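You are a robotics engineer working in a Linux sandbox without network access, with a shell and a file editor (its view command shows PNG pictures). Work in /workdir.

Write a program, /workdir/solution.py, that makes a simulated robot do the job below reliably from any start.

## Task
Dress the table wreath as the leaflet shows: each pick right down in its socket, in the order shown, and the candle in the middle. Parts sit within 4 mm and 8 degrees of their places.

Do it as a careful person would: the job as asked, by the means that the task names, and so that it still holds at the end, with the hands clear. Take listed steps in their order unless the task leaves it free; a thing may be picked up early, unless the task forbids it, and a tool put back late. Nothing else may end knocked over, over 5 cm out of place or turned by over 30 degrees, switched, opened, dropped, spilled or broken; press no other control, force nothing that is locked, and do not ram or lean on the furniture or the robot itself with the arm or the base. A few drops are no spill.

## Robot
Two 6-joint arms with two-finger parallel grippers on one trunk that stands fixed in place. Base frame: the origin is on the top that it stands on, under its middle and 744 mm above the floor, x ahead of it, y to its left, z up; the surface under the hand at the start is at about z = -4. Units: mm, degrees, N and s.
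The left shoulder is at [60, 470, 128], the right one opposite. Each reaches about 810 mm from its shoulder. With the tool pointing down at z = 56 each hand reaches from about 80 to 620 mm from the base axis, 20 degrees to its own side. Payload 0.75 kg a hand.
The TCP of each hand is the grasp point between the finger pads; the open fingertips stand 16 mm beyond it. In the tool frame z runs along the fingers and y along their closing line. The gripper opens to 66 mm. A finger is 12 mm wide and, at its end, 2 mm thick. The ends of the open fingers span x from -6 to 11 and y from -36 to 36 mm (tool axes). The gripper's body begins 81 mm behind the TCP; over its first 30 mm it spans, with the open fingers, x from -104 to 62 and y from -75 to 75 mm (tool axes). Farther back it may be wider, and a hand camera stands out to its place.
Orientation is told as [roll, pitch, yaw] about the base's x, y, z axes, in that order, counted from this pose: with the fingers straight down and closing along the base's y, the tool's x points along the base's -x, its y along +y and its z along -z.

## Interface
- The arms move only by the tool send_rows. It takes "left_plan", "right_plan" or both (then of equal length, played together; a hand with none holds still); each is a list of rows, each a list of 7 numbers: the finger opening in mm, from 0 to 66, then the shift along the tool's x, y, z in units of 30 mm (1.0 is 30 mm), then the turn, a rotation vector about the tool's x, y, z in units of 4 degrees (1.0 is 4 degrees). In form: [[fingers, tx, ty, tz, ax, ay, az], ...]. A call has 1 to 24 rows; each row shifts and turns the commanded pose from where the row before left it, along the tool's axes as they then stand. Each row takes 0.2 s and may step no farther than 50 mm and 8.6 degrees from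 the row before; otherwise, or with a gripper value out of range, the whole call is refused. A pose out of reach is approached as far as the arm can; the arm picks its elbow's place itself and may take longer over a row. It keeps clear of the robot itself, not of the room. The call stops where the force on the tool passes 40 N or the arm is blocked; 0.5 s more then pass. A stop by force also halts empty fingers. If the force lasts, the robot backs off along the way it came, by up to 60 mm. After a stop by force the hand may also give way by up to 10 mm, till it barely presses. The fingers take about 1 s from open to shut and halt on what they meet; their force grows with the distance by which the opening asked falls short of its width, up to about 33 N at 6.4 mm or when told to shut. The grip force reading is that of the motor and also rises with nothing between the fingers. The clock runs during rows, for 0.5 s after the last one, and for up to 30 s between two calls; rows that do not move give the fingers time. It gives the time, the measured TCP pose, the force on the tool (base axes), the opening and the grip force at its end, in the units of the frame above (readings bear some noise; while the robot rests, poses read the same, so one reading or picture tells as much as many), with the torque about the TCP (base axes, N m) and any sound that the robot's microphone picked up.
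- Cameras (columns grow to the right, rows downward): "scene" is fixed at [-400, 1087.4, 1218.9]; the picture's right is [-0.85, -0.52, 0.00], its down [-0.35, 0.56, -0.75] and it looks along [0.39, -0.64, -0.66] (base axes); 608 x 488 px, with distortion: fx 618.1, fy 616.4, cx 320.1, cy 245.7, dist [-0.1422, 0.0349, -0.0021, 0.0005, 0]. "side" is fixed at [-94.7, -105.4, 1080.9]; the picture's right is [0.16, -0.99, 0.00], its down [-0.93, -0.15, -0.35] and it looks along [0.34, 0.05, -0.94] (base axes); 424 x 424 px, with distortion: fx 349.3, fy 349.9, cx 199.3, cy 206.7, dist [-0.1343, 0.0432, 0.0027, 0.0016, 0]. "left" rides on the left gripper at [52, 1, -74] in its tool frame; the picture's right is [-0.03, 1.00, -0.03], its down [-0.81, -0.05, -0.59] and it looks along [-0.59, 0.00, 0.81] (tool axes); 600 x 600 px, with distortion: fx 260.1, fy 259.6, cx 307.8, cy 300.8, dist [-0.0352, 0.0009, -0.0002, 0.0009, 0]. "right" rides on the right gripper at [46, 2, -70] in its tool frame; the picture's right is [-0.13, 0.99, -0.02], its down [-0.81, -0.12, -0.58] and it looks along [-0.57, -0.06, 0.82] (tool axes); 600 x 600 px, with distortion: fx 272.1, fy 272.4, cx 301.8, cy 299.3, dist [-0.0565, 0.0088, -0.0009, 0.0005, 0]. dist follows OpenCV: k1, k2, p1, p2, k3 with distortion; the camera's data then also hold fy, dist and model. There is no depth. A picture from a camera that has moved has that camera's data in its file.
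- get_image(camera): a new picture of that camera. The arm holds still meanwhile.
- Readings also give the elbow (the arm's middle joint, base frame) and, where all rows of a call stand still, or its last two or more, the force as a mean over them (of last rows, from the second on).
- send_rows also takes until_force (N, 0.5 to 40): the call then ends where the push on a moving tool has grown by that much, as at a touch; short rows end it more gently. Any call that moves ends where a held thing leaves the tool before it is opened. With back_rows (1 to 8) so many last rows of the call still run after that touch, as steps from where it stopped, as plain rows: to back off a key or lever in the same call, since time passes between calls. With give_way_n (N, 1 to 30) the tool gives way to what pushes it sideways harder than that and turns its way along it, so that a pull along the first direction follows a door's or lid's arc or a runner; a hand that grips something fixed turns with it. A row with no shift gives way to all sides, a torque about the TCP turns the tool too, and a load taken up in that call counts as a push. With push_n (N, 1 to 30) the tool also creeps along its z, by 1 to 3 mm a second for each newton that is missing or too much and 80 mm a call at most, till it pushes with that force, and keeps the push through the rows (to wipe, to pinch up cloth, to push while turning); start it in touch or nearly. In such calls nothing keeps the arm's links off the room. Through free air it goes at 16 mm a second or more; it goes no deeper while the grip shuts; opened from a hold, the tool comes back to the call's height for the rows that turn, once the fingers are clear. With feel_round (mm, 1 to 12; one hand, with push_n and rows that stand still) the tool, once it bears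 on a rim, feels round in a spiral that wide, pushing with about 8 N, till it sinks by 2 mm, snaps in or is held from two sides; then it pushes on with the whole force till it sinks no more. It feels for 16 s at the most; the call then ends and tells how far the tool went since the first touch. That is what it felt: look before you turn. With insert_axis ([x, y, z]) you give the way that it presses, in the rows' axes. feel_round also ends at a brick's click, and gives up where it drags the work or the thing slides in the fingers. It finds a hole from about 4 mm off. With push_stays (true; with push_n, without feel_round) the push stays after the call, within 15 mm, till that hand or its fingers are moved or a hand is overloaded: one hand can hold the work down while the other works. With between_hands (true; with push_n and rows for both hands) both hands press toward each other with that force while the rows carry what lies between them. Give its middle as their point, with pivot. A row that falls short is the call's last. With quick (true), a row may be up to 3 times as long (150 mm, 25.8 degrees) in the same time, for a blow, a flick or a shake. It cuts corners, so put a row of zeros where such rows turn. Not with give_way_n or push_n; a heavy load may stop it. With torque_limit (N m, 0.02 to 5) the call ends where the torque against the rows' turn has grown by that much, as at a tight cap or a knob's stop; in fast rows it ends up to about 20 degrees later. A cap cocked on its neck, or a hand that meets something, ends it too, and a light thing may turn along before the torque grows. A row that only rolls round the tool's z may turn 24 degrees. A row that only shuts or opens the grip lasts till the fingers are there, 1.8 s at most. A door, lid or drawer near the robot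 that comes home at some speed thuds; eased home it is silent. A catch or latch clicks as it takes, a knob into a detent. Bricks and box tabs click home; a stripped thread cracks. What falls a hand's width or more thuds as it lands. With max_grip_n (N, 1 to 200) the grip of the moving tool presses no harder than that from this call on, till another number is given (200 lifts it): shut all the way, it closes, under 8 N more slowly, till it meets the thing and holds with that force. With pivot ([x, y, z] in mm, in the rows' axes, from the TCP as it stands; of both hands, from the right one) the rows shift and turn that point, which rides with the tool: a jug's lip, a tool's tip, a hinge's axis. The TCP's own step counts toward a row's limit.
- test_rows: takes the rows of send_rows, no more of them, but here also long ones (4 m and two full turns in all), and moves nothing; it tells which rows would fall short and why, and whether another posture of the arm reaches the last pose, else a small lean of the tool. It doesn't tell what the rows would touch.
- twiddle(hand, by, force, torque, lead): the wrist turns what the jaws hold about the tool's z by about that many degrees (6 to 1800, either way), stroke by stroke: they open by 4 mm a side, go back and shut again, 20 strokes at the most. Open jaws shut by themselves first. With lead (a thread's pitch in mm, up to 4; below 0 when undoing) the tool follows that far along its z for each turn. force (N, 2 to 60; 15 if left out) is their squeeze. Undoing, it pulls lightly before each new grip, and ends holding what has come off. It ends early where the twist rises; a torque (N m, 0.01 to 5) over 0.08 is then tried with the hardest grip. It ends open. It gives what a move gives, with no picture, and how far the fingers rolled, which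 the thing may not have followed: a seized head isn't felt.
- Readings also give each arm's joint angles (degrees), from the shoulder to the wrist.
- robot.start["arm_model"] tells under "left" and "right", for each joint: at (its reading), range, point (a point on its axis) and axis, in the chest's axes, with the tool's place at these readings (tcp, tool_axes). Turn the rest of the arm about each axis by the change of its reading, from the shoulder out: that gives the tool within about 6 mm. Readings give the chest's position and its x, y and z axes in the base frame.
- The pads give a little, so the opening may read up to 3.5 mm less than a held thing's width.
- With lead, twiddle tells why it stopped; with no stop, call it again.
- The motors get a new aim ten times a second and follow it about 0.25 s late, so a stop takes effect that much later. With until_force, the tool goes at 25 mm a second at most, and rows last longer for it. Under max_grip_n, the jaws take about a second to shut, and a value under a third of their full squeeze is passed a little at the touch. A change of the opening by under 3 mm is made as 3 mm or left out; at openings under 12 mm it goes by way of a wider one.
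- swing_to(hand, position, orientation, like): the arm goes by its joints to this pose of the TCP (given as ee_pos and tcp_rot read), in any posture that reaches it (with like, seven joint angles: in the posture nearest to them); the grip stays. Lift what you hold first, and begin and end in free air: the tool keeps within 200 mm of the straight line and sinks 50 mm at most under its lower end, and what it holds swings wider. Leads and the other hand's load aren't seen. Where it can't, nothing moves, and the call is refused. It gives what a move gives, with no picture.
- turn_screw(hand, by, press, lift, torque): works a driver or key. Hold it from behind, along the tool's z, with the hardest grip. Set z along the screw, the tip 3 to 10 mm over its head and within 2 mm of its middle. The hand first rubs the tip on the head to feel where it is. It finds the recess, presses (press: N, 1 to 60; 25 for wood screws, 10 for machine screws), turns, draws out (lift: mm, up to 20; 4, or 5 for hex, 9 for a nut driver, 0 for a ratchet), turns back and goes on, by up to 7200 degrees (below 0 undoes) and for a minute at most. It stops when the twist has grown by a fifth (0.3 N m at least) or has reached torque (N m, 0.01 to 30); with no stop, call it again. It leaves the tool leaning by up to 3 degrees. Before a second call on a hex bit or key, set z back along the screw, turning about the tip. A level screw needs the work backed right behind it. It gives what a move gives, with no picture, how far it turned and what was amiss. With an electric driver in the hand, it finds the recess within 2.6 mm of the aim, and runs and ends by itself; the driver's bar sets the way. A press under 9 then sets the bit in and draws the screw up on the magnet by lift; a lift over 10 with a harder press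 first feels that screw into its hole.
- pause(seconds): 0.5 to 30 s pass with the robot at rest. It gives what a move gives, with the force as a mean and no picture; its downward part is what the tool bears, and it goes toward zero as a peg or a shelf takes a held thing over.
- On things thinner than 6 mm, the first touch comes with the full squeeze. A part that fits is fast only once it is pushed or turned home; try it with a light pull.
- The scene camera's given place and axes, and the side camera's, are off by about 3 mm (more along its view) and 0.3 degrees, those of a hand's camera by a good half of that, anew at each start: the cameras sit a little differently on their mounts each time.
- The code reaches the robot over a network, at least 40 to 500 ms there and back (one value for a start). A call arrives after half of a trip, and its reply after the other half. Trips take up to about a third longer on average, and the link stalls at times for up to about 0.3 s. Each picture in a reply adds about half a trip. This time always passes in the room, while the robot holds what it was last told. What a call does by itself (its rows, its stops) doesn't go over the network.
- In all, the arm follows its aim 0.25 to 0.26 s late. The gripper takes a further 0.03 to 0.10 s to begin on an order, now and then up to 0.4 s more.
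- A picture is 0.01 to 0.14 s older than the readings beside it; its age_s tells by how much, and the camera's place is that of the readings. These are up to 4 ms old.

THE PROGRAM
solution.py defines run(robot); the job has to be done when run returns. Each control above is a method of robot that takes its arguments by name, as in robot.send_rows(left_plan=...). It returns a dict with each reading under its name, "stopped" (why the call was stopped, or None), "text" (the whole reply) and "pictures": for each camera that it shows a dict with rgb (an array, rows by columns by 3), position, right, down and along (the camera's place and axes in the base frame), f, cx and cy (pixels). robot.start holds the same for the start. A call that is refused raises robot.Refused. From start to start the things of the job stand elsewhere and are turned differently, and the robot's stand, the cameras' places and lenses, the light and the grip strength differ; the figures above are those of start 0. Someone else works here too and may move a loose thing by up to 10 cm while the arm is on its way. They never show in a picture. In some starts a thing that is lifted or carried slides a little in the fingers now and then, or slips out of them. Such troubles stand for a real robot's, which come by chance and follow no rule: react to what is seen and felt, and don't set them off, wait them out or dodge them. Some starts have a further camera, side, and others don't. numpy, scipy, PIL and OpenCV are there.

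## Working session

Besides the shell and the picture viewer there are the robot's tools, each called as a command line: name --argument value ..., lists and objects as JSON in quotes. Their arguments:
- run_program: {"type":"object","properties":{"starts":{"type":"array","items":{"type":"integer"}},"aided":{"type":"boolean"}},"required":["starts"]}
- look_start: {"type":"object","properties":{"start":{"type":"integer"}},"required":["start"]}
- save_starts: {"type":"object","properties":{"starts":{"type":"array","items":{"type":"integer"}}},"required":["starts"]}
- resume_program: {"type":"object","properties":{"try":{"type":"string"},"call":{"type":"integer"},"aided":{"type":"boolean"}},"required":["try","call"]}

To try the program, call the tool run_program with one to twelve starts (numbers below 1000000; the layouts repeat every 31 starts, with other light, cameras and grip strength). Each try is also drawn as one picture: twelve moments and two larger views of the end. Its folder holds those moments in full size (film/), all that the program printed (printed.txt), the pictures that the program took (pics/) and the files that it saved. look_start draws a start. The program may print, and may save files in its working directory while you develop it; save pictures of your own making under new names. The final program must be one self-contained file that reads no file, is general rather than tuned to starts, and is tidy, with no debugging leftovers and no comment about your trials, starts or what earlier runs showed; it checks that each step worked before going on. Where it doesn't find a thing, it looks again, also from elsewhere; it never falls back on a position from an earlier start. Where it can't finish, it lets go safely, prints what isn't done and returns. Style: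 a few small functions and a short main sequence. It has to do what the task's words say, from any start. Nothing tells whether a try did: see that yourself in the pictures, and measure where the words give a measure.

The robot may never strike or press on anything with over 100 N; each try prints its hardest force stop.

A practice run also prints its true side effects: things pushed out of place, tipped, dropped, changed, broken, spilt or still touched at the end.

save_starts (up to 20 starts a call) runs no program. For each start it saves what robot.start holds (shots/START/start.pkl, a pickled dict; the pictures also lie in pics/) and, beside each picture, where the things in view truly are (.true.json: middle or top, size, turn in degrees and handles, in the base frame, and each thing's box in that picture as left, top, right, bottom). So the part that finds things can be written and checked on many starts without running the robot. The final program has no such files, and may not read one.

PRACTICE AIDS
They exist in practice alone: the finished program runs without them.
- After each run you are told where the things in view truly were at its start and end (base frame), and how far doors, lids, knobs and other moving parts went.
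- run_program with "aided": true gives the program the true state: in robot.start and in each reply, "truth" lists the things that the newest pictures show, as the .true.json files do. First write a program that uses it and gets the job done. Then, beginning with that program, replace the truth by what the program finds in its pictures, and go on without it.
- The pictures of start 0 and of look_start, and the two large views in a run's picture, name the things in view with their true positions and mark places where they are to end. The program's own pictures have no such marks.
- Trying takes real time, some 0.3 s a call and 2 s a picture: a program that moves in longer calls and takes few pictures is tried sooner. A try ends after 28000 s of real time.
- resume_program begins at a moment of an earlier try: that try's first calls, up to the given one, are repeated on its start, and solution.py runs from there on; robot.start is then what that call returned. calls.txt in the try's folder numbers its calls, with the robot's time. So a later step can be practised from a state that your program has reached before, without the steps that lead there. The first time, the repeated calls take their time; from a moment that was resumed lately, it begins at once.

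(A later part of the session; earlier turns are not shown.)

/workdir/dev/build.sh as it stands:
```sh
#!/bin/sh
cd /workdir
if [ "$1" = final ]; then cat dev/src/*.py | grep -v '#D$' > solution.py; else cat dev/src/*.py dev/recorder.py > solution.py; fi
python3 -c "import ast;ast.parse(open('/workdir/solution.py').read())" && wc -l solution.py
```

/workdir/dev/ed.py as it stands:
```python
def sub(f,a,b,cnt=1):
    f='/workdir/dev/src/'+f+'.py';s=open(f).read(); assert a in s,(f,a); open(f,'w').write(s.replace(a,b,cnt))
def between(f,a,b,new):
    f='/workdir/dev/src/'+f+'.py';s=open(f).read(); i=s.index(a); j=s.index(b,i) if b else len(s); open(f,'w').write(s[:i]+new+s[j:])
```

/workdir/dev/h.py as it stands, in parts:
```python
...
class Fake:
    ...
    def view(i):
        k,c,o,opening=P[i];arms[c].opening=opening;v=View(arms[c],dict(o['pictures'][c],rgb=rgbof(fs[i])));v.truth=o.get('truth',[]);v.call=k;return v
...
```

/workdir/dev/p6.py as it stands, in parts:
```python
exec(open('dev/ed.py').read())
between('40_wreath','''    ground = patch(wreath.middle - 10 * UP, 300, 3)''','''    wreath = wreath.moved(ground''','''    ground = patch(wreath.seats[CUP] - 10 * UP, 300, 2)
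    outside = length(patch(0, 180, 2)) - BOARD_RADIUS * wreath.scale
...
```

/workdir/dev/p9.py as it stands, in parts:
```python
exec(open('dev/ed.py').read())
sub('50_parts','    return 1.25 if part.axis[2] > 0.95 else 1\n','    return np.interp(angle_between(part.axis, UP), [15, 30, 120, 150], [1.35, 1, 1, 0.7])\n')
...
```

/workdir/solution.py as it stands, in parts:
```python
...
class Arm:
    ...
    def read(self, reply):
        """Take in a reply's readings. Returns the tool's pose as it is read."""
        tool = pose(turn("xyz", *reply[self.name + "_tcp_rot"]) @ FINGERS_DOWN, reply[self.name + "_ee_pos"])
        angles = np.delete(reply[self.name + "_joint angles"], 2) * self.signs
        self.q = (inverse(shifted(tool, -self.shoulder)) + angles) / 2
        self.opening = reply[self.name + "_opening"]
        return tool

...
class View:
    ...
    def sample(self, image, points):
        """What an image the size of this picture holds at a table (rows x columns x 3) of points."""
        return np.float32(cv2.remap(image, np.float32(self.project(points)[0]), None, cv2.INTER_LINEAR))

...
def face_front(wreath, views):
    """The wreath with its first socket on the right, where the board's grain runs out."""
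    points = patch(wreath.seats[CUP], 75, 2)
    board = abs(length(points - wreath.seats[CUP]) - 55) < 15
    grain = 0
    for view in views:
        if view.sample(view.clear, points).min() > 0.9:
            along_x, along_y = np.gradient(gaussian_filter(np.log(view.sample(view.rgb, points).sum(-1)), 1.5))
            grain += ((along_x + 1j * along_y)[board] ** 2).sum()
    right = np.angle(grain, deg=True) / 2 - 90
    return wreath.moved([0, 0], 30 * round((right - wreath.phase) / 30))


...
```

```bash
cd /workdir && python3 - <<'E'
exec(open('dev/ed.py').read())
sub('40_wreath','''            along_x, along_y = np.gradient(gaussian_filter(np.log(view.sample(view.rgb, points).sum(-1)), 1.5))
''','''            shades = np.log(view.sample(view.rgb, points).sum(-1) + 10)
            along_x, along_y = np.gradient(gaussian_filter(shades, 1.5))
''')
E
sh dev/build.sh final; wc -l solution.py; sed -n 1,420p solution.py
```

```text
1252 solution.py
1252 solution.py
"""Dress the table wreath as its leaflet shows.

Both arms are first calibrated on the wreath's sockets while they survey the table. Each part is then
found, gripped with the hand leaning so that its camera sees the peg, measured in the hand, set into its
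socket with light touches, and checked. Lengths are in mm, angles in degrees, poses are 4 x 4 matrices.
"""
from collections import namedtuple
from contextlib import suppress

import cv2
import numpy as np
from scipy.ndimage import gaussian_filter
from scipy.optimize import least_squares, linear_sum_assignment
from scipy.spatial import cKDTree
from scipy.spatial.transform import Rotation

UP = np.array([0.0, 0.0, 1.0])
RANDOM = np.random.default_rng(0)


class Trouble(Exception):
    """A step did not work."""


# ---------------------------------------------------------------- geometry

def unit(v):
    return v / (np.linalg.norm(v, axis=-1, keepdims=True) + 1e-12)


def length(v):
    return np.linalg.norm(v, axis=-1)


def angle_between(a, b):
    return np.degrees(np.arccos(np.clip((unit(a) * unit(b)).sum(-1), -1, 1)))


def bearing(v):
    return np.degrees(np.arctan2(v[..., 1], v[..., 0]))


def level(angle):
    """Level unit vectors with these bearings."""
    a = np.radians(angle)
    return np.stack([np.cos(a), np.sin(a), 0 * a], -1)


def grid(*values):
    """All combinations of the values, one to a row."""
    return np.stack(np.meshgrid(*values, indexing="ij"), -1).reshape(-1, len(values)).astype(float)


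def patch(middle, reach, step=1.0):
    """A level square of points (rows x columns x 3) round a middle."""
    steps = np.arange(-reach, reach + step / 2, step)
    return middle + grid(steps, steps, [0]).reshape(len(steps), -1, 3)


def turn(axes, *angles):
    """Rotation matrices from Euler angles, which may be arrays."""
    angles = np.stack(np.broadcast_arrays(*angles), -1)
    flat = Rotation.from_euler(axes, angles.reshape(-1, len(axes)), degrees=True)
    return flat.as_matrix().reshape(*angles.shape[:-1], 3, 3)


def pose(axes, place):
    place = np.asarray(place, float)
    out = np.zeros(np.broadcast_shapes(axes.shape[:-2], place.shape[:-1]) + (4, 4))
    out[..., :3, :3], out[..., :3, 3], out[..., 3, 3] = axes, place, 1
    return out


def shifted(frame, by):
    return pose(frame[..., :3, :3], frame[..., :3, 3] + by)


def carry(frame, points):
    """Points (n x 3) given in a frame, or in each of many frames, in the frame's parent."""
    return points @ np.swapaxes(frame[..., :3, :3], -1, -2) + frame[..., None, :3, 3]


def leaning(place, heading, lean):
    """Tool poses that point down and lean toward a heading, with the hand's camera on the low side."""
    return pose(turn("ZY", heading, 180 - np.asarray(lean, float)), place)


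def pointing(axis):
    """Rotation matrices whose z runs along these axes, and whose y is level."""
    return turn("ZY", bearing(axis), angle_between(axis, UP))


def lathe(profile, count=24):
    """Points on a body that is round about z, from pairs of height and radius."""
    return np.concatenate([z * UP + r * level(np.arange(count) * 360 / count) for z, r in profile])
# ---------------------------------------------------------------- arms

UPPER_ARM, FOREARM, HAND, ELBOW_BEND = 305.85, 300.0, 199.7, 11.23
JOINT_RANGE = np.array([[-130, -70, 24, -120, 14, -166], [130, 66, 170, 120, 121, 166]])
REST = np.array([0.0, -35, 110, 0, 95, 0])
FINGERS_DOWN = np.diag([-1.0, 1, -1])
TCP = np.zeros(3)
OPEN, EMPTY = 62.0, 20.0  # openings: wide, and narrower than any part


def links(q):
    """Elbow, wrist and tool pose, from the shoulder, for joint angles (... x 6)."""
    waist, shoulder, bend, roll, pitch, spin = np.moveaxis(q, -1, 0)
    elbow = UPPER_ARM * turn("ZY", waist, shoulder + ELBOW_BEND)[..., 2]
    forearm = turn("ZY", waist, shoulder + bend)
    wrist = elbow + FOREARM * forearm[..., 2]
    tool = forearm @ turn("ZYZ", roll, pitch, spin)
    return elbow, wrist, pose(tool, wrist + HAND * tool[..., 2])


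def inverse(tool):
    """Joint angles, elbow up, for tool poses from the shoulder; too far a pose gives a straight elbow."""
    wrist = tool[..., :3, 3] - HAND * tool[..., :3, 2]
    reach, slope = length(wrist), angle_between(wrist, UP)
    upper, lower = (np.degrees(np.arccos(np.clip((a * a + reach ** 2 - b * b) / (2 * a * reach), -1, 1)))
                    for a, b in ((UPPER_ARM, FOREARM), (FOREARM, UPPER_ARM)))
    hand = np.swapaxes(turn("ZY", bearing(wrist), slope + lower), -1, -2) @ tool[..., :3, :3]
    return np.stack([bearing(wrist), slope - upper - ELBOW_BEND, upper + lower + ELBOW_BEND, bearing(hand[..., 2]),
                     angle_between(hand[..., 2], UP), bearing(hand[..., 2, :] * [-1, 1, 0])], -1)


def load(q):
    """The arm's own weight as each joint bears it, in rough units."""
    elbow, wrist, tool = links(q)
    fore, hand = wrist - elbow, tool[..., :3, 3] - wrist
    out, axes = level(q[..., 0]), turn("ZYZ", q[..., 0], q[..., 1] + q[..., 2], q[..., 3])
    moment = np.cross(UP, hand)
    return np.stack([0 * out, (elbow + 0.55 * fore + 0.15 * hand) * out, (fore + 0.27 * hand) * out,
                     moment * axes[..., 2], moment * axes[..., 1], 0 * out], -2).sum(-1) / 300


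def slack(q):
    """How far the joints are from the nearest end of their range."""
    return np.minimum(q - JOINT_RANGE[0], JOINT_RANGE[1] - q).min(-1)


def berth(q):
    """How much nearer to its own base the robot would let the hand come."""
    corners = np.array([(3, 30, -13), (73, 45, -130), (-11, 41, -80)])
    from_base = carry(links(q)[2], np.vstack([corners, corners * [1, -1, 1]])) + 79 * UP
    return (length(np.maximum(from_base, [-np.inf, -np.inf, 0])) - [133, 108, 148] * 2).min(-1)


def camera_pose(picture):
    axes = np.column_stack([picture["right"], picture["down"], picture["along"]])
    return pose(Rotation.from_matrix(axes).as_matrix(), picture["position"])


class Arm:
    """One arm. Joint angles are the motors' readings; poses are true ones, by the calibration in `error`."""
    ERROR_SIZES = np.array([2, 2, 2, 4, 3, 4] + [0.01, 0.5, 0.7, 0.3, 0.3, 0.01] + [4, 4, 2] + [1.5] * 3 + [0.2] * 3)

    def __init__(self, robot, name):
        self.robot, self.name, self.side = robot, name, 1 if name == "left" else -1
        self.signs = np.array([-self.side, 1, 1, -self.side, 1, -self.side])
        self.shoulder = np.add(robot.start["chest position"], robot.start["arm_model"][name]["point"][1])
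        self.error = np.zeros(21)  # joint offsets, sag, the shoulder's shift, the camera's shift and turn
        self.trail = np.zeros((2, 6))  # learnt lag of each joint, going back and going forward
        self.shunned = np.zeros((0, 6))  # postures in which something went wrong
        self.fingers, self.squeeze, self.held = OPEN, 200, None
        self.cast, self.white = None, np.float32([0.12, 0.15, 0.58])  # the table's colour, and paper's against it
        self.mount = np.linalg.inv(self.read(robot.start)) @ camera_pose(robot.start["pictures"][name])
        self.command = self.q

    def read(self, reply):
        """Take in a reply's readings. Returns the tool's pose as it is read."""
        tool = pose(turn("xyz", *reply[self.name + "_tcp_rot"]) @ FINGERS_DOWN, reply[self.name + "_ee_pos"])
        angles = np.delete(reply[self.name + "_joint angles"], 2) * self.signs
        self.q = (inverse(shifted(tool, -self.shoulder)) + angles) / 2
        self.opening = reply[self.name + "_opening"]
        return tool

    def order(self, control, command, **arguments):
        """Call a control that moves the arm, leaving these joint angles commanded, and check how it went."""
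        try:
            reply = control(**arguments)
        except self.robot.Refused as refusal:
            raise Trouble(f"a move was refused ({refusal})")
        self.read(reply)
        if reply["stopped"] or "out of reach" in reply["text"]:
            self.command = self.q - self.lag(self.q, 0)
            raise Trouble(reply["stopped"] or "the arm fell short")
        self.command = command
        if self.held and self.opening < EMPTY:
            raise Trouble(f"the {self.held.kind.name} has left the hand")

    def true_links(self, q):
        elbow, wrist, tool = links(q + self.error[:6] + self.error[6:12] * load(q))
        shoulder = self.shoulder + self.error[12:15]
        return elbow + shoulder, wrist + shoulder, shifted(tool, shoulder)

    def tool(self, q=None):
        return self.true_links(self.q if q is None else q)[2]

    def eye(self):
        """The camera's pose in the tool frame."""
        return self.mount @ pose(turn("xyz", *self.error[18:]), self.error[15:18])

    def joints(self, tool):
        q = inverse(shifted(tool, -self.shoulder - self.error[12:15])) - self.error[:6]
        return q - self.error[6:12] * load(q)

    def lag(self, q, way):
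        """How far the joints come to rest from their command, by weight and friction, when going this way."""
        weight = load(q)
        friction = [0.17, 0.45, 0.1, 0.17, 0.28, 0.22] + [0, 0.55, 0.33, 0, 0, 0] * abs(weight)
        learnt = self.trail.mean(0) + way * (self.trail[1] - self.trail[0]) / 2
        return [0, 0.25, 0, 0, 0, 0] + [0, 0.8, 0.38, 0.3, 0.3, 0] * weight - way * friction + learnt

    def aim(self, command):
        """Command these joint angles outright, which is exact, whereas rows scatter and drift."""
        tool = shifted(links(command)[2], self.shoulder)
        angles = Rotation.from_matrix(tool[:3, :3] @ FINGERS_DOWN).as_euler("xyz", degrees=True)
        self.order(self.robot.swing_to, command, hand=self.name, position=tool[:3, 3].tolist(),
                   orientation=angles.tolist(), like=np.insert(command * self.signs, 2, 0).tolist())

    def play(self, commands):
        """Send one row for each set of joint angles."""
        for batch in np.array_split(commands, -(-len(commands) // 24)):
            tools = links(np.vstack([self.command, batch]))[2]
            steps = np.linalg.inv(tools[:-1]) @ tools[1:]
            turns = Rotation.from_matrix(steps[:, :3, :3]).as_rotvec(degrees=True)
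            rows = np.column_stack([np.full(len(steps), self.fingers), steps[:, :3, 3] / 30, turns / 4])
            self.order(self.robot.send_rows, batch[-1], max_grip_n=self.squeeze, **{self.name + "_plan": rows.tolist()})

    def sweep(self, *postures):
        """Go through these postures, joint by joint, and come to rest."""
        commands = [self.command]
        for q in postures:
            goal = q - self.lag(q, np.clip(q - commands[-1], -1, 1))
            fine = links(np.linspace(commands[-1], goal, 11))[2]
            steps = np.linalg.inv(fine[:-1]) @ fine[1:]
            spin = np.degrees(Rotation.from_matrix(steps[:, :3, :3]).magnitude())
            count = 2 + int(10 * max(length(steps[:, :3, 3]).max() / 35, spin.max() / 7.5))
            commands += list(np.linspace(commands[-1], goal, count + 1)[1:])
        self.play(commands[1:])
        self.aim(self.command)
        self.trail *= 0.7

    def glide(self, shift):
        """Shift the hand in a straight line."""
        shares = np.linspace(0, 1, 4 + int(length(shift) / 10))
        path = self.joints(shifted(self.tool(), shares[:, None] * shift))
        self.play(path - self.lag(path, np.clip(4 * np.gradient(path, shares, axis=0), -1, 1)))

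    def step(self, point, goal, free=True):
        """Bring a point that rides with the hand to a goal close by. Returns how far off it ends.

        The command is only shifted, since turns are carried out coarsely. A joint stays where it is until the
        command drags it along; in free air, the arm learns by how much each one lags."""
        tool, edges = links(self.command)[2], [self.lag(self.q, way) for way in (1, -1)]
        for _ in range(40):
            command = inverse(tool)
            q = np.clip(self.q, *(command + edges))
            tool = shifted(tool, 0.5 * (goal - carry(self.tool(q), point)[0]))
        before = self.q
        self.aim(command)
        if free:
            way = np.sign(q + self.q - 2 * before)
            self.trail += np.clip(self.q - q, -0.5, 0.5) * (0.45 + np.outer([-0.2, 0.2], way))
        return carry(self.tool(), point)[0] - goal

    def run_in(self, tool, point, offsets):
        """Step through these offsets from a pose, keeping a point that rides with the hand on its course."""
        q, end = self.joints(pose(tool[:3, :3], self.tool()[:3, 3])), self.joints(shifted(tool, offsets[-1]))
        self.aim(q - self.lag(q, np.clip(4 * (end - q), -1, 1)))
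        for goal in carry(tool, point) + offsets:
            self.step(point, goal)

    def grip(self, fingers, squeeze=200):
        if fingers != self.fingers:
            self.fingers, self.squeeze, self.held = fingers, squeeze, None
            self.play([self.command] * 3)

    def look(self):
        return View(self, self.robot.get_image(camera=self.name)["pictures"][self.name])


# ---------------------------------------------------------------- pictures

# Mean and spread of log(red / green), log(blue / green) and log(red). The table's colour is taken against its own
# median, and all others against white paper.
TABLE, WOOD, STRAW, ORANGE, WHITE, BROWN, PURPLE, GREY, YELLOW = range(9)
COLOURS = np.float32([(0.0, 0.02, -0.1, 0.05, 0.06, 0.35), (0.13, -0.12, -0.61, 0.06, 0.06, 0.22),
                      (0.12, -0.28, -0.28, 0.07, 0.06, 0.28), (0.48, -1.05, -0.23, 0.13, 0.18, 0.35),
                      (0.0, -0.01, -0.2, 0.03, 0.04, 0.3), (0.18, -0.09, -1.53, 0.09, 0.08, 0.27),
                      (0.52, 0.41, -1.13, 0.15, 0.11, 0.4), (-0.03, 0.08, -1.38, 0.05, 0.07, 0.4),
                      (0.1, -0.6, -0.13, 0.07, 0.18, 0.3)])
# Sections of a finger: tool z, thickness, least and greatest tool x.
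FINGER = np.array([(-75, 27, -33, 25), (-45, 27, -33, 25), (-20, 18, -22, 17), (0, 9, -13, 12), (16, 2, -6, 8)])


class View:
    """A picture from a hand's camera, with the joint readings at which it was taken."""

    def __init__(self, arm, picture):
        self.arm, self.rgb = arm, np.ascontiguousarray(picture["rgb"], np.uint8)
        self.q = inverse(shifted(camera_pose(picture) @ np.linalg.inv(arm.mount), -arm.shoulder))
        self.focal, self.centre = np.array([picture["f"], picture["fy"]]), np.array([picture["cx"], picture["cy"]])
        self.lens = np.array(picture["dist"], float)
        self.place()
        self.clear = np.ones(self.rgb.shape[:2], np.uint8)
        finger = np.array([(x, arm.opening / 2 + y, z) for z, thick, *xs in FINGER for x in xs for y in (0, thick + 2)])
        for side in (1, -1):
            pixels = self.project(carry(self.tool, finger * [1.1, side, 1.05]))[0]
            cv2.fillConvexPoly(self.clear, cv2.convexHull(np.int32(np.clip(pixels, -9999, 9999))), 0)

    def place(self):
        """Work out where the picture was taken from, by the arm's present calibration."""
        self.tool = self.arm.tool(self.q)
        camera = self.tool @ self.arm.eye()
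        self.axes, self.eye = camera[:3, :3], camera[:3, 3]

    def distort(self, xy):
        k1, k2, p1, p2, k3 = self.lens
        r2 = np.minimum((xy * xy).sum(-1, keepdims=True), 5)
        return xy * (1 + r2 * (k1 + r2 * (k2 + r2 * k3)) + 2 * xy @ [[p2], [p1]]) + r2 * [p2, p1]

    def project(self, points):
        """Pixels of points in the base frame, and the pixels that a millimetre spans there."""
        local = (points - self.eye) @ self.axes
        depth = np.maximum(local[..., 2:], 1)
        return self.distort(local[..., :2] / depth) * self.focal + self.centre, self.focal[0] / depth[..., 0]

    def sample(self, image, points):
        """What an image the size of this picture holds at a table (rows x columns x 3) of points."""
        return np.float32(cv2.remap(image, np.float32(self.project(points)[0]), None, cv2.INTER_LINEAR))

    def tint(self, points):
        """The picture's colours at a table of points, with shading counting less than hue."""
        rgb = self.sample(self.rgb, points)
        return rgb - 0.65 * rgb.mean(-1, keepdims=True)

    def hues(self, table):
        """The picture's colours, in the terms of COLOURS, against those of the table, which is at this height."""
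        logs = np.log(cv2.GaussianBlur(np.float32(self.rgb), (0, 0), 1.0) + 4)
        ground = patch(np.array([300, 0, table]), 500, 8)[28:88]
        seen = self.sample(logs, ground)[self.sample(self.clear, ground) > 0.999]
        green = seen @ [-0.5, 1, -0.5]
        if self.arm.cast is None:
            self.arm.cast = np.median(seen[green > 0.6 * np.percentile(green, 90)], axis=0)
        seen = seen[((seen - self.arm.cast) @ [[0.5, 1], [-1, -1], [0.5, 0]] < [0.05, 0.1]).all(-1)]
        logs -= np.median(np.vstack([seen, np.tile(self.arm.cast, (100, 1))]), axis=0)
        return logs @ np.float32([[1, 0, 1], [-1, -1, 0], [0, 1, 0]])

    def classify(self, table):
        """Share each pixel out among the colours."""
        means = COLOURS[:, :3] + np.outer(np.arange(len(COLOURS)) != TABLE, self.arm.white)
        hues = self.hues(table)
        hues[..., 1] = np.maximum(hues[..., 1], means[ORANGE, 1])
        odds = np.dstack([(1 + np.square((hues - mean) / spread).sum(-1) / 8) ** -5.5
                          for mean, spread in zip(means, COLOURS[:, 3:])])
        self.colour = np.uint8(255 * odds * (self.clear / (odds.sum(-1) + 1e-4))[..., None])
        return self


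def balance(views, table, paper):
    """Learn how white looks against the table from points on paper, and sort the views' colours by that."""
    seen = np.vstack([view.sample(view.hues(table), paper)[view.sample(view.clear, paper) > 0.999] for view in views])
    for view in views:
        view.arm.white = np.median(seen[seen[:, 2] > np.median(seen[:, 2])], axis=0)
        view.classify(table)


def contrast(a, b):
    """How clearly two tints differ, from 0 to 1."""
    return np.minimum(8 * length(a - b) / (length(a + b) + 20), 1)


def vote(views, points):
    """The share of each colour in what the views show at a table of points."""
    total = 0
    for view in views:
        nearness = np.minimum(350 / length(points - view.eye), 1) ** 3
        total = total + view.sample(view.colour, points) * np.float32(nearness[..., None])
    return total / (total.sum(-1, keepdims=True) + 100)


# ---------------------------------------------------------------- the wreath, and calibration on its sockets

RING, BOARD_RADIUS, SOCKET_TOP, CUP_TOP, BOARD = 110.0, 145.0, 50.0, 37.0, 20.5
CUP = 12  # the sockets are places 0 to 11, counted anticlockwise


class Wreath:
    def __init__(self, values):
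        self.values = np.array(values, float)
        self.middle, self.phase, self.scale = self.values[:3], self.values[3], self.values[4] / RING
        self.sockets = self.middle + self.values[4] * level(self.phase + 30 * np.arange(12))
        self.table = self.middle[2] - SOCKET_TOP * self.scale
        self.mouths = np.vstack([self.sockets, self.middle - (SOCKET_TOP - CUP_TOP) * self.scale * UP])
        self.seats = self.mouths * [1, 1, 0] + (self.table + BOARD * self.scale) * UP

    def moved(self, shift, angle):
        return Wreath(self.values + np.r_[shift[:2], 0, angle, 0])


def socket_spots(view, middle, reach):
    """Places level with a middle, and within reach of it, that look like empty sockets: dark green discs."""
    points = patch(middle, reach)
    flat = view.sample(view.rgb, points)
    green = np.log((flat[..., 1] + 28) / (flat[..., 0] + 20))  # the black bore counts as green as the rim
    disc = np.float32(np.clip((8.5 - length(patch(0, 11))) / 2.5, 0, 1))
    likeness = np.pad(cv2.matchTemplate(green, disc, cv2.TM_CCOEFF_NORMED), 11)
    greener = cv2.filter2D(green, -1, disc / disc.sum() - (1 - disc) / (1 - disc).sum())
    spots = []
    for i, j in np.argwhere((likeness == cv2.dilate(likeness, np.ones((9, 9)))) & (likeness > 0.8) & (greener > 0.11)):
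        before, after = likeness[[i - 1, i], [j, j - 1]], likeness[[i + 1, i], [j, j + 1]]
        spots.append(points[i, j] + np.r_[(after - before) / (4 * likeness[i, j] - 2 * (before + after) + 1e-9), 0])
    return np.reshape(spots, (-1, 3))


def match_sockets(spots, wreath, within):
    """The numbers of the sockets that have a spot within so many mm, and those spots."""
    gaps = length(wreath.sockets[:, None] - spots)
```

```bash
cd /workdir && sed -n 500,880p solution.py
```

```text
def follow(wreath, view, within):
    """The wreath as a view has it, going by the empty sockets in sight and most by the nearest."""
    spots = socket_spots(view, wreath.middle, 140 + within)
    if len(spots) == 0:
        return wreath
    numbers, spots = match_sockets(spots, wreath, within)
    if len(numbers) == 0:
        raise Trouble("the wreath is not where it was")
    weights = (100 / length(spots - view.eye)) ** 6
    spokes, gaps = wreath.sockets[numbers] - wreath.middle, spots - wreath.sockets[numbers]
    spoke, gap = np.average(spokes, 0, weights), np.average(gaps, 0, weights)
    angle = weights @ np.cross(spokes - spoke, gaps - gap)[:, 2] / (weights @ length(spokes - spoke) ** 2 + 30)
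    return wreath.moved(gap - angle * np.cross(UP, spoke), np.degrees(angle))


def refind(wreath, views):
    """The wreath as new views have it, when it may have been moved and be partly dressed."""
    ground = patch(wreath.seats[CUP] - 10 * UP, 300, 2)
    outside = length(patch(0, 180, 2)) - BOARD_RADIUS * wreath.scale
    score = cv2.filter2D(np.minimum(vote(views, ground)[..., TABLE], 0.3), -1, np.sign(outside) * (abs(outside) < 12))
    wreath = wreath.moved(ground[np.unravel_index(score.argmax(), score.shape)] - wreath.middle, 0)
    spokes = np.vstack([socket_spots(view, wreath.middle, 145) for view in views]) - wreath.middle
    spokes = spokes[abs(length(spokes) - RING * wreath.scale) < 8]
    turned = np.angle(2 + np.exp(12j * np.radians(bearing(spokes) - wreath.phase)).sum(), deg=True) / 12
    return wreath.moved([0, 0], turned)


# ---------------------------------------------------------------- the parts

# A body has a profile (heights over the part's foot, with radii), colours, and edges that are ragged by so much.
Body = namedtuple("Body", "profile colours ragged")
Kind = namedtuple("Kind", "name middle squeeze lying bodies")
PALE = [STRAW, YELLOW, WOOD]
PEG = Body([(0, 2.4), (1, 3), (34, 3)], PALE + [BROWN], 0.25)
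PUMPKIN = Kind("pumpkin", 45, 14, 63, [
    Body([(33.2, 8), (35.2, 16), (39.8, 21), (45.2, 22.2), (50.6, 20.9), (55.6, 16), (57.6, 8)], [ORANGE], 0.6), PEG,
    Body([(56, 3.3), (66, 1.6)], [BROWN, ORANGE, WOOD], 0.6)])
GOURD = Kind("gourd", 46, 10, 65, [
    Body([(34, 8), (36.2, 15), (40.5, 20), (46, 21.3), (51.5, 20), (56.5, 15), (58.5, 8)], [WHITE], 0.6), PEG,
    Body([(57, 3.3), (69.5, 1.8)], PALE + [BROWN, TABLE], 0.6)])
CONE = Kind("pine cone", 56, 16, 76, [
    Body([(35, 7), (41, 15), (49, 18.7), (57, 19.3), (65, 17.5), (75, 12), (84.5, 3)], [BROWN], 1.2),
    PEG._replace(colours=PALE)])
HEATHER = Kind("heather", 77, 14, 80, [
    Body([(58, 8), (69, 12.2), (77, 14.6), (84, 16), (90, 12), (97, 4)], [PURPLE], 1.8),
    Body([(34.5, 7), (54, 7)], PALE, 0.6), PEG])
CANDLE = Kind("candle", 40, 16, 0, [Body([(0, 22), (80, 22)], [STRAW, YELLOW], 0.3)])

# The leaflet: the order of the work, and what goes in each socket and in the cup.
KINDS = [PUMPKIN, CANDLE, GOURD, CONE, HEATHER]
PATTERN = [PUMPKIN, CONE, GOURD, HEATHER] * 3 + [CANDLE]


class Part:
    """A pick or the candle. Its frame has the origin at its foot and z along it."""

    def __init__(self, kind, scale, frame):
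        self.kind, self.scale, self.frame = kind, scale, frame
        self.foot, self.axis = frame[:3, 3], frame[:3, 2]
        self.middle = self.foot + kind.middle * scale * self.axis

    def at(self, frame):
        return Part(self.kind, self.scale, frame)

    def about(self, middle, axis):
        return self.at(pose(pointing(axis), middle - self.kind.middle * self.scale * unit(axis)))

    def openings(self):
        """How far to open the fingers for this part: where there is room, and where there is little."""
        head = self.kind.bodies[0]
        return OPEN, min(OPEN, 8 + 2 * self.scale * (max(radius for _, radius in head.profile) + head.ragged))

    def cloud(self, count=24):
        """Points all over the part."""
        rings = [(z, np.interp(z, *np.transpose(body.profile)) + 2 * body.ragged) for body in self.kind.bodies
                 for z in np.linspace(body.profile[0][0], body.profile[-1][0], count // 2)]
        return carry(self.frame, self.scale * lathe(rings, count))


def outline(view, part, body):
    """Points, about 2 mm apart, round a body's outline in a view, and the outward directions there."""
    points = carry(part.frame, part.scale * lathe(body.profile))
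    local = (points - view.eye) @ pointing(part.middle - view.eye)
    hull = cv2.convexHull(np.float32(local[:, :2] / local[:, 2:]), returnPoints=False)[:, 0]
    hull = np.r_[hull, hull[0]]
    along = np.r_[0, length(np.diff(unit(local[hull]), axis=0)).cumsum()] * local[:, 2].mean()
    steps = np.linspace(0, along[-1], 8 + int(along[-1] / 2), endpoint=False)
    rim = np.column_stack([np.interp(steps, along, column) for column in points[hull].T])
    return rim, unit(np.cross(np.roll(rim, -1, 0) - np.roll(rim, 1, 0), rim - view.eye))


def edges(view, body, rim, out, reach):
    """How far outside an outline the picture has the body's edge, and how plain that edge is (0 to 1)."""
    points = rim[:, None] + np.linspace(-1.5, 1.5, 19)[:, None] * reach * out[:, None]
    tint, own = view.tint(points), view.sample(view.colour, points)[..., body.colours].sum(-1) / 255
    inner, outer = tint[:, :4].mean(1, keepdims=True), tint[:, -4:].mean(1, keepdims=True)
    inside = np.clip(((tint - outer) * (inner - outer)).sum(-1) / (length(inner - outer) ** 2 + 1e-6), 0, 1)
    plain = own[:, :4].mean(1) * (1 - 0.3 * own[:, -4:].mean(1)) * contrast(inner, outer)[:, 0]
    return (inside - 0.5).sum(1) * reach / 6, plain


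def evidence(view, part, scene, reach):
    """For each body's points in sight: the points, outward directions, gaps to the edge, plainness and precision."""
    blur, outlines = length(part.middle - view.eye) / 400, []
    for body in part.kind.bodies:
        rim, out = outline(view, part, body)
        near = min(max(reach, 3 * blur, 2.5 * body.ragged), 0.9 * max(r for _, r in body.profile))
        seen = (view.sample(view.clear, (rim + 1.5 * near * out)[None])[0] > 0.9) & (rim[:, 2] > scene.surface(rim) - 2)
        for other, outward in outlines:
            from_head = abs((rim - part.middle) @ part.axis)
            seen &= from_head > from_head.min() + 2
            if length(other.mean(0) - view.eye) < length(rim.mean(0) - view.eye):
                seen &= ((rim[:, None] - other) * outward).sum(-1).max(1) > 1.5
        outlines.append((rim, out))
        gap, plain = edges(view, body, rim, out, near)
        plain /= 1 + (2 * gap / near) ** 2
        yield rim[seen], out[seen], gap[seen], plain[seen], np.hypot(body.ragged, blur)


def fit(part, views, scene, reaches=(6, 5, 4, 3, 2, 2), trust=(30, 40)):
    """Settle a part on its outline in the views, held near where it was by trust (mm, degrees).

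    Returns the part and the plainness of each point of its outlines."""
    first = part
    for reach in reaches:
        rows = [np.column_stack([np.eye(6), np.r_[first.middle - part.middle, np.cross(part.axis, first.axis)]])
                / np.repeat([trust[0], np.radians(trust[1])], 3)[:, None]]
        found = [found for view in views for found in evidence(view, part, scene, reach)]
        for rim, out, gap, plain, precision in found:
            rows.append(np.column_stack([out, np.cross(rim - part.middle, out), gap]) * plain[:, None] / precision / 2)
        rows = np.vstack(rows)
        step = np.linalg.lstsq(rows[:, :6], rows[:, 6], rcond=None)[0]
        part = part.about(part.middle + step[:3], part.axis + np.cross(step[3:], part.axis))
    return part, np.concatenate([[0]] + [plain for *_, plain, _ in found])


def likely_axes(part, views, axes, count):
    """Those of the axes, well apart, along which the views show a peg or stem from the part's middle."""
    frames = pose(pointing(axes), part.middle - part.kind.middle * part.scale * axes)
    head, *shafts = part.kind.bodies
    score = 3 * vote(views, carry(frames, part.scale * lathe(head.profile, 8)))[..., head.colours].sum(-1).mean(-1)
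    for body in shafts:
        (low, _), *_, (high, radius) = np.multiply(body.profile, part.scale)
        line = carry(frames, np.arange(low + 2, high, 3)[:, None] * UP)
        for view in views:
            aside = unit(np.cross(axes[:, None], line - view.eye)) * (radius + 3)
            left, middle, right = (view.tint(line + side * aside) for side in (-1, 0, 1))
            own = view.sample(view.colour, line)[..., body.colours].sum(-1) / 255
            score += (own * np.minimum(contrast(middle, left), contrast(middle, right))).sum(-1) / 10 / len(views)
    for _ in range(count):
        yield axes[score.argmax()]
        score[angle_between(axes, axes[score.argmax()]) < 20] = -1


def likelihood(part, scene):
    """A weight for a pose: upright is usual, and a part neither reaches into the table nor floats."""
    cloud = part.cloud()
    if cloud[:, 2].min() < scene.table - 10 or (cloud[:, 2] - scene.surface(cloud)).min() > 6:
        return 0.5
    return np.interp(angle_between(part.axis, UP), [15, 30, 120, 150], [1.35, 1, 1, 0.7])


def recognise(part, views, scene):
    """The pose of a part of which only the rough middle is known, and how well the views bear it out."""
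    views = [view for view in views if view.sample(view.clear, patch(part.middle, 15, 15)).min() > 0.9]
    views = sorted(views, key=lambda view: length(view.eye - part.middle))[:5]
    if len(views) < 2:
        return part, 0
    standing = part.at(pose(np.eye(3), np.r_[part.middle[:2], scene.surface(part.middle)]))
    results = [fit(part, views, scene), fit(standing, views, scene)]
    if part.kind is CANDLE:
        for axis in level(np.arange(0, 180, 30)):
            results.append(fit(part.about(standing.foot + 22 * UP, axis), views, scene, (16, 16, 12, 9, 6, 4, 2, 2)))
    else:
        axes = unit(RANDOM.normal(size=(3000, 3)))
        for middle in (part.middle, results[0][0].middle):
            for axis in likely_axes(part.about(middle, UP), views, axes, 2):
                results.append(fit(part.about(middle, axis), views, scene))
    part, plain = max(results, key=lambda result: (result[1] - 0.25).sum() * likelihood(result[0], scene))
    return part, plain.mean() * (part.middle[2] > scene.table + 4)


def wick_up(candle, view):
    """The candle the right way round, going by whether the end that a view shows has a wick."""
    axis = candle.axis * np.sign((view.eye - candle.middle) @ candle.axis)
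    face = view.tint(carry(candle.about(candle.middle, axis).frame, candle.scale * patch(80 * UP, 9)))
    return candle.about(candle.middle, axis if contrast(face, np.median(face, axis=(0, 1))).max() > 0.55 else -axis)


# ---------------------------------------------------------------- the scene

CELL = 5
HOLDER = np.array([206, 136, 27])
WREATH_PROFILE = [(27, CUP_TOP), (28, BOARD), (84, BOARD), (86, 38), (98, SOCKET_TOP), (122, SOCKET_TOP), (134, 38),
                  (136, BOARD), (BOARD_RADIUS, BOARD), (BOARD_RADIUS + 1, 0)]
# Where the left hand looks from (x, y, z, heading, lean); the right hand mirrors it.
SURVEY = np.array([(300, 370, 330, -90, 0), (420, 380, 280, -40, 0), (380, 260, 310, 0, 8), (320, 280, 300, 70, 0),
                   (170, 220, 330, 10, 0), (250, 80, 220, -20, 18), (300, 50, 230, -65, 0), (370, 90, 220, -135, 18),
                   (290, 160, 300, -90, 0), (140, 210, 290, -175, 0), (30, 220, 290, -80, 0)])


def best_boxes(score, ground, size, bearings, count):
    """Frames of the boxes of this size that hold the most score, with the least round them."""
    cells = patch(0, CELL * (max(size) // 8 + 4), CELL)
    fits = []
    for angle in bearings:
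        beyond = (abs(cells @ turn("z", angle))[..., :2] - np.divide(size, 2)).max(-1)
        box, rim = beyond < 0, abs(beyond - 8) < 8
        fits.append(cv2.filter2D(score, -1, box / box.sum() - 0.6 * rim / rim.sum(), borderType=cv2.BORDER_CONSTANT))
    fits, frames = np.array(fits), []
    for _ in range(count):
        k, i, j = np.unravel_index(fits.argmax(), fits.shape)
        frames.append(pose(turn("z", bearings[k]), ground[i, j]))
        fits[:, length(ground - ground[i, j]) < max(size)] = -1
    return frames


class Scene:
    """What stands where on the table."""

    def __init__(self, wreath, views, last_seen=()):
        self.wreath, self.scale, self.table = wreath, wreath.scale, wreath.table
        ground = patch(np.array([320, 0, self.table]), 640, CELL)[36:-36]
        low = vote(views, ground)
        green = np.uint8(gaussian_filter(low[..., TABLE], 2) > 0.6)
        top = cv2.fillConvexPoly(green, cv2.convexHull(cv2.findNonZero(green)), 1)
        away = length((ground - wreath.middle)[..., :2]) > 150 * self.scale
        paper = (low[..., WHITE] + 0.7 * low[..., PALE].sum(-1) - low[..., TABLE]) * top
        paper[ground[..., 0] < wreath.middle[0] + 50] = -1
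        leaflet, = best_boxes(paper * away, ground, (70, 420), np.arange(-30, 31, 2), 1)
        wall = ground[(cv2.dilate(top, None) > top) & (ground[..., 0] > leaflet[0, 3])]
        tent = leaflet_points(leaflet, views)
        self.fixtures = np.vstack([tent, robot_points({view.arm for view in views})]
                                  + [wall[::3] + z * UP for z in range(0, 600, 20)])
        top = (cv2.erode(top, np.ones((7, 7))) > 0) & (cKDTree(tent[:, :2]).query(ground[..., :2])[0] > 14)
        balance(views, self.table, tent[None, :len(tent) // 2])
        high = vote(views, ground + HOLDER[2] * self.scale * UP)
        wood = (1 - high[..., TABLE] - high[..., GREY] + high[..., WOOD]) * top * away
        self.holders = best_boxes(wood, ground, HOLDER[:2] * self.scale, np.arange(0, 180, 3), 2)
        self.parts = search(views, self, ground, top, last_seen)
        self.bare = ground[cv2.erode(np.uint8(gaussian_filter(low[..., TABLE], 1) > 0.6), np.ones((11, 11))) > 0]

    def surface(self, points):
        """The height of the table, holder or wreath under these points."""
        radius = length((points - self.wreath.middle)[..., :2]) / self.scale
        height = np.interp(radius, *np.transpose(WREATH_PROFILE))
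        for holder in self.holders:
            inside = (abs((points - holder[:3, 3]) @ holder[:3, :2]) < HOLDER[:2] * self.scale / 2 + 2).all(-1)
            height = np.where(inside, HOLDER[2], height)
        return self.table + height * self.scale

    def obstacles(self, but=None):
        """A search tree of points on everything that stands on the table, but for one part."""
        ground = patch(self.wreath.middle * [1, 1, 0], 560, 4).reshape(-1, 3)
        ground[:, 2] = self.surface(ground)
        return cKDTree(np.vstack([ground[ground[:, 2] > self.table + 1], self.fixtures]
                                 + [part.cloud() for part in self.parts if part is not but]))

    def place_of(self, part):
        """The number of the place in which a part sits as the leaflet shows, or None."""
        gaps = length(self.wreath.seats + part.kind.middle * self.scale * UP - part.middle)
        number = gaps.argmin()
        sunk = abs(part.foot[2] - self.wreath.seats[number, 2]) < 4.5
        return number if PATTERN[number] is part.kind and gaps[number] < 14 and sunk and part.axis[2] > 0.94 else None

    def empty(self, kind):
        taken = [self.place_of(part) for part in self.parts]
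        return [number for number, wanted in enumerate(PATTERN) if wanted is kind and number not in taken]

    def missing(self):
        """The kinds that still have empty places, in the leaflet's order."""
        return [kind for kind in KINDS if self.empty(kind)]

    def loose(self, kind):
        return [part for part in self.parts if part.kind is kind and self.place_of(part) is None]


def leaflet_points(frame, views):
    """Points on the leaflet, a paper tent whose front foot runs along the near side of a box's frame."""
    across = np.arange(-260, 261, 2)
    beyond = across[vote(views, carry(frame, grid([-32], across, [15]))[None])[0, :, TABLE] > 0.6]
    right, left = beyond[beyond < -160].max(initial=-260), beyond[beyond > 160].min(initial=260)
    half = 0.235 * (left - right)
    tent = grid(np.linspace(-half, half, 81), np.linspace(right - 4, left + 4, 50), [0])
    return carry(frame, tent + [half - 39, 0, 0] + 2.8 * (half - abs(tent[:, :1])) * UP)


def robot_points(arms):
    """Points on the robot's mast and the arms' bases."""
    mast = lathe([(z, np.interp(z, [35, 40, 200, 300], [54, 40, 40, 70])) for z in range(0, 700, 10)])
    base = np.vstack([lathe([(z, 66) for z in range(10, 170, 10)]),
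                      grid(np.arange(-190, 103, 4), np.arange(-100, 101, 4), [10])])
    return np.vstack([mast] + [base + arm.shoulder * [1, 1, 0] for arm in arms])


def distinct(found, least):
    """Of pairs of a part and its plainness, the parts that are at least so plain: the plainest first, each once."""
    parts = []
    for part, plain in sorted(found, key=lambda result: -result[1]):
        if plain > least and all(length(part.middle - other.middle) > 28 for other in parts):
            parts.append(part)
    return parts


def search(views, scene, ground, allowed, last_seen):
    """The parts that the views show: where they were last seen, or anywhere over the allowed ground."""
    places = np.float32([ground + height * UP for height in range(12, 112, CELL)])
    shares = np.array([np.float16(vote(views, layer)) for layer in places])
    heights, parts = places[..., 2] - scene.surface(ground), []
    for kind in KINDS:
        share = np.float32(shares[..., kind.bodies[0].colours])
        share = share.sum(-1) ** 3 + share[..., -1] ** 3
        width = 2.4 if kind is CANDLE else 1.6
        score = gaussian_filter(share, width) - gaussian_filter(share, (width, 5, 5))
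        score *= allowed & (heights > 8) & (heights < kind.middle * scene.scale + 15)
        model = Part(kind, scene.scale, pose(np.eye(3), scene.wreath.seats[CUP]))
        guesses = [part for part in last_seen if part.kind is kind] + [model] * (kind is CANDLE)
        found = [recognise(guess, views, scene) for guess in guesses]
        while len(found) < 16 and len(distinct(found, 0.55)) < PATTERN.count(kind):
            place = places[np.unravel_index(score.argmax(), score.shape)]
            found.append(recognise(model.about(place, UP), views, scene))
            score[length((places - place) * [1, 1, 0.6]) < 32] = 0
        parts += distinct(found, 0.28)[:PATTERN.count(kind)]
    return parts


def survey(arms, before):
    """Look the table over with both hands. With no scene from before, calibrate them too."""
    views = []
    for arm in arms:
        arm.grip(OPEN)
        jitter = RANDOM.uniform(-1, 1, SURVEY.shape) * [15, 15, 0, 10, 0]
        for x, y, z, heading, lean in (SURVEY + jitter) * [1, arm.side, 1, arm.side, 1]:
            arm.sweep(np.clip(arm.joints(leaning((x, y, z), heading, lean)), *JOINT_RANGE))
            views.append(arm.look())
        arm.sweep(REST)
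    wreath = before.wreath if before else calibrate(views)
    for view in views:
        view.place()
        view.classify(wreath.table)
    return Scene(refind(wreath, views), views, before.parts) if before else Scene(face_front(wreath, views), views)


# ---------------------------------------------------------------- planning

Move = namedtuple("Move", "cost arm part grip opening place rests")
SPINS, FINE_SPINS = np.arange(0, 360, 15), np.arange(0, 360, 5)
EASY, NEVER = 50, 1e6  # costs


def hand_balls(opening):
    """Balls (x, y, z, radius) that fill the hand; the large ones include a margin."""
    balls = [(50, 0, -80, 20), (35, 0, -102, 22), (-10, 0, -118, 34), (-92, 0, -117, 37), (-62, 0, -117, 34),
             (0, 0, -160, 42), (0, 0, -205, 46)] + [(x, y, -89, 19) for x in (-19, 1) for y in range(-66, 67, 22)]
    for z in (15, 10, 3, -6, -17, -30, -46, -64):
        thick, low, high = (np.interp(z, FINGER[:, 0], column) for column in FINGER.T[1:])
        balls += [(x, side * (opening + thick) / 2, z, 0.58 * thick) for side in (1, -1)
                  for x in np.linspace(low + thick / 2, high - thick / 2, 3 if z > 0 else 2)]
    return np.array(balls, float)


def along_tool(tool, by):
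    return shifted(tool, by * tool[..., :3, 2])


class Room:
    """The room that the scene, but for one part, leaves to a hand that is opened so far."""

    def __init__(self, scene, opening=OPEN, but=None):
        self.tree, self.table, self.balls = scene.obstacles(but), scene.table, hand_balls(opening)

    def gaps(self, arm, q):
        """The room round each ball of the hand and forearm, for many postures."""
        elbow, wrist, tool = arm.true_links(q)
        centres = np.concatenate([carry(tool, self.balls[:, :3]), np.linspace(elbow, wrist, 6, axis=-2)], -2)
        nearest = self.tree.query(centres, eps=0.03, distance_upper_bound=75)[0]
        return np.minimum(nearest, centres[..., 2] - self.table) - np.r_[self.balls[:, 3], [44] * 6]

    def cost(self, arm, stages):
        """How cramped it is for the arm to take each of many tool poses through some stages; NEVER if it can't."""
        tools = np.reshape(stages, (len(stages), -1, 4, 4))
```

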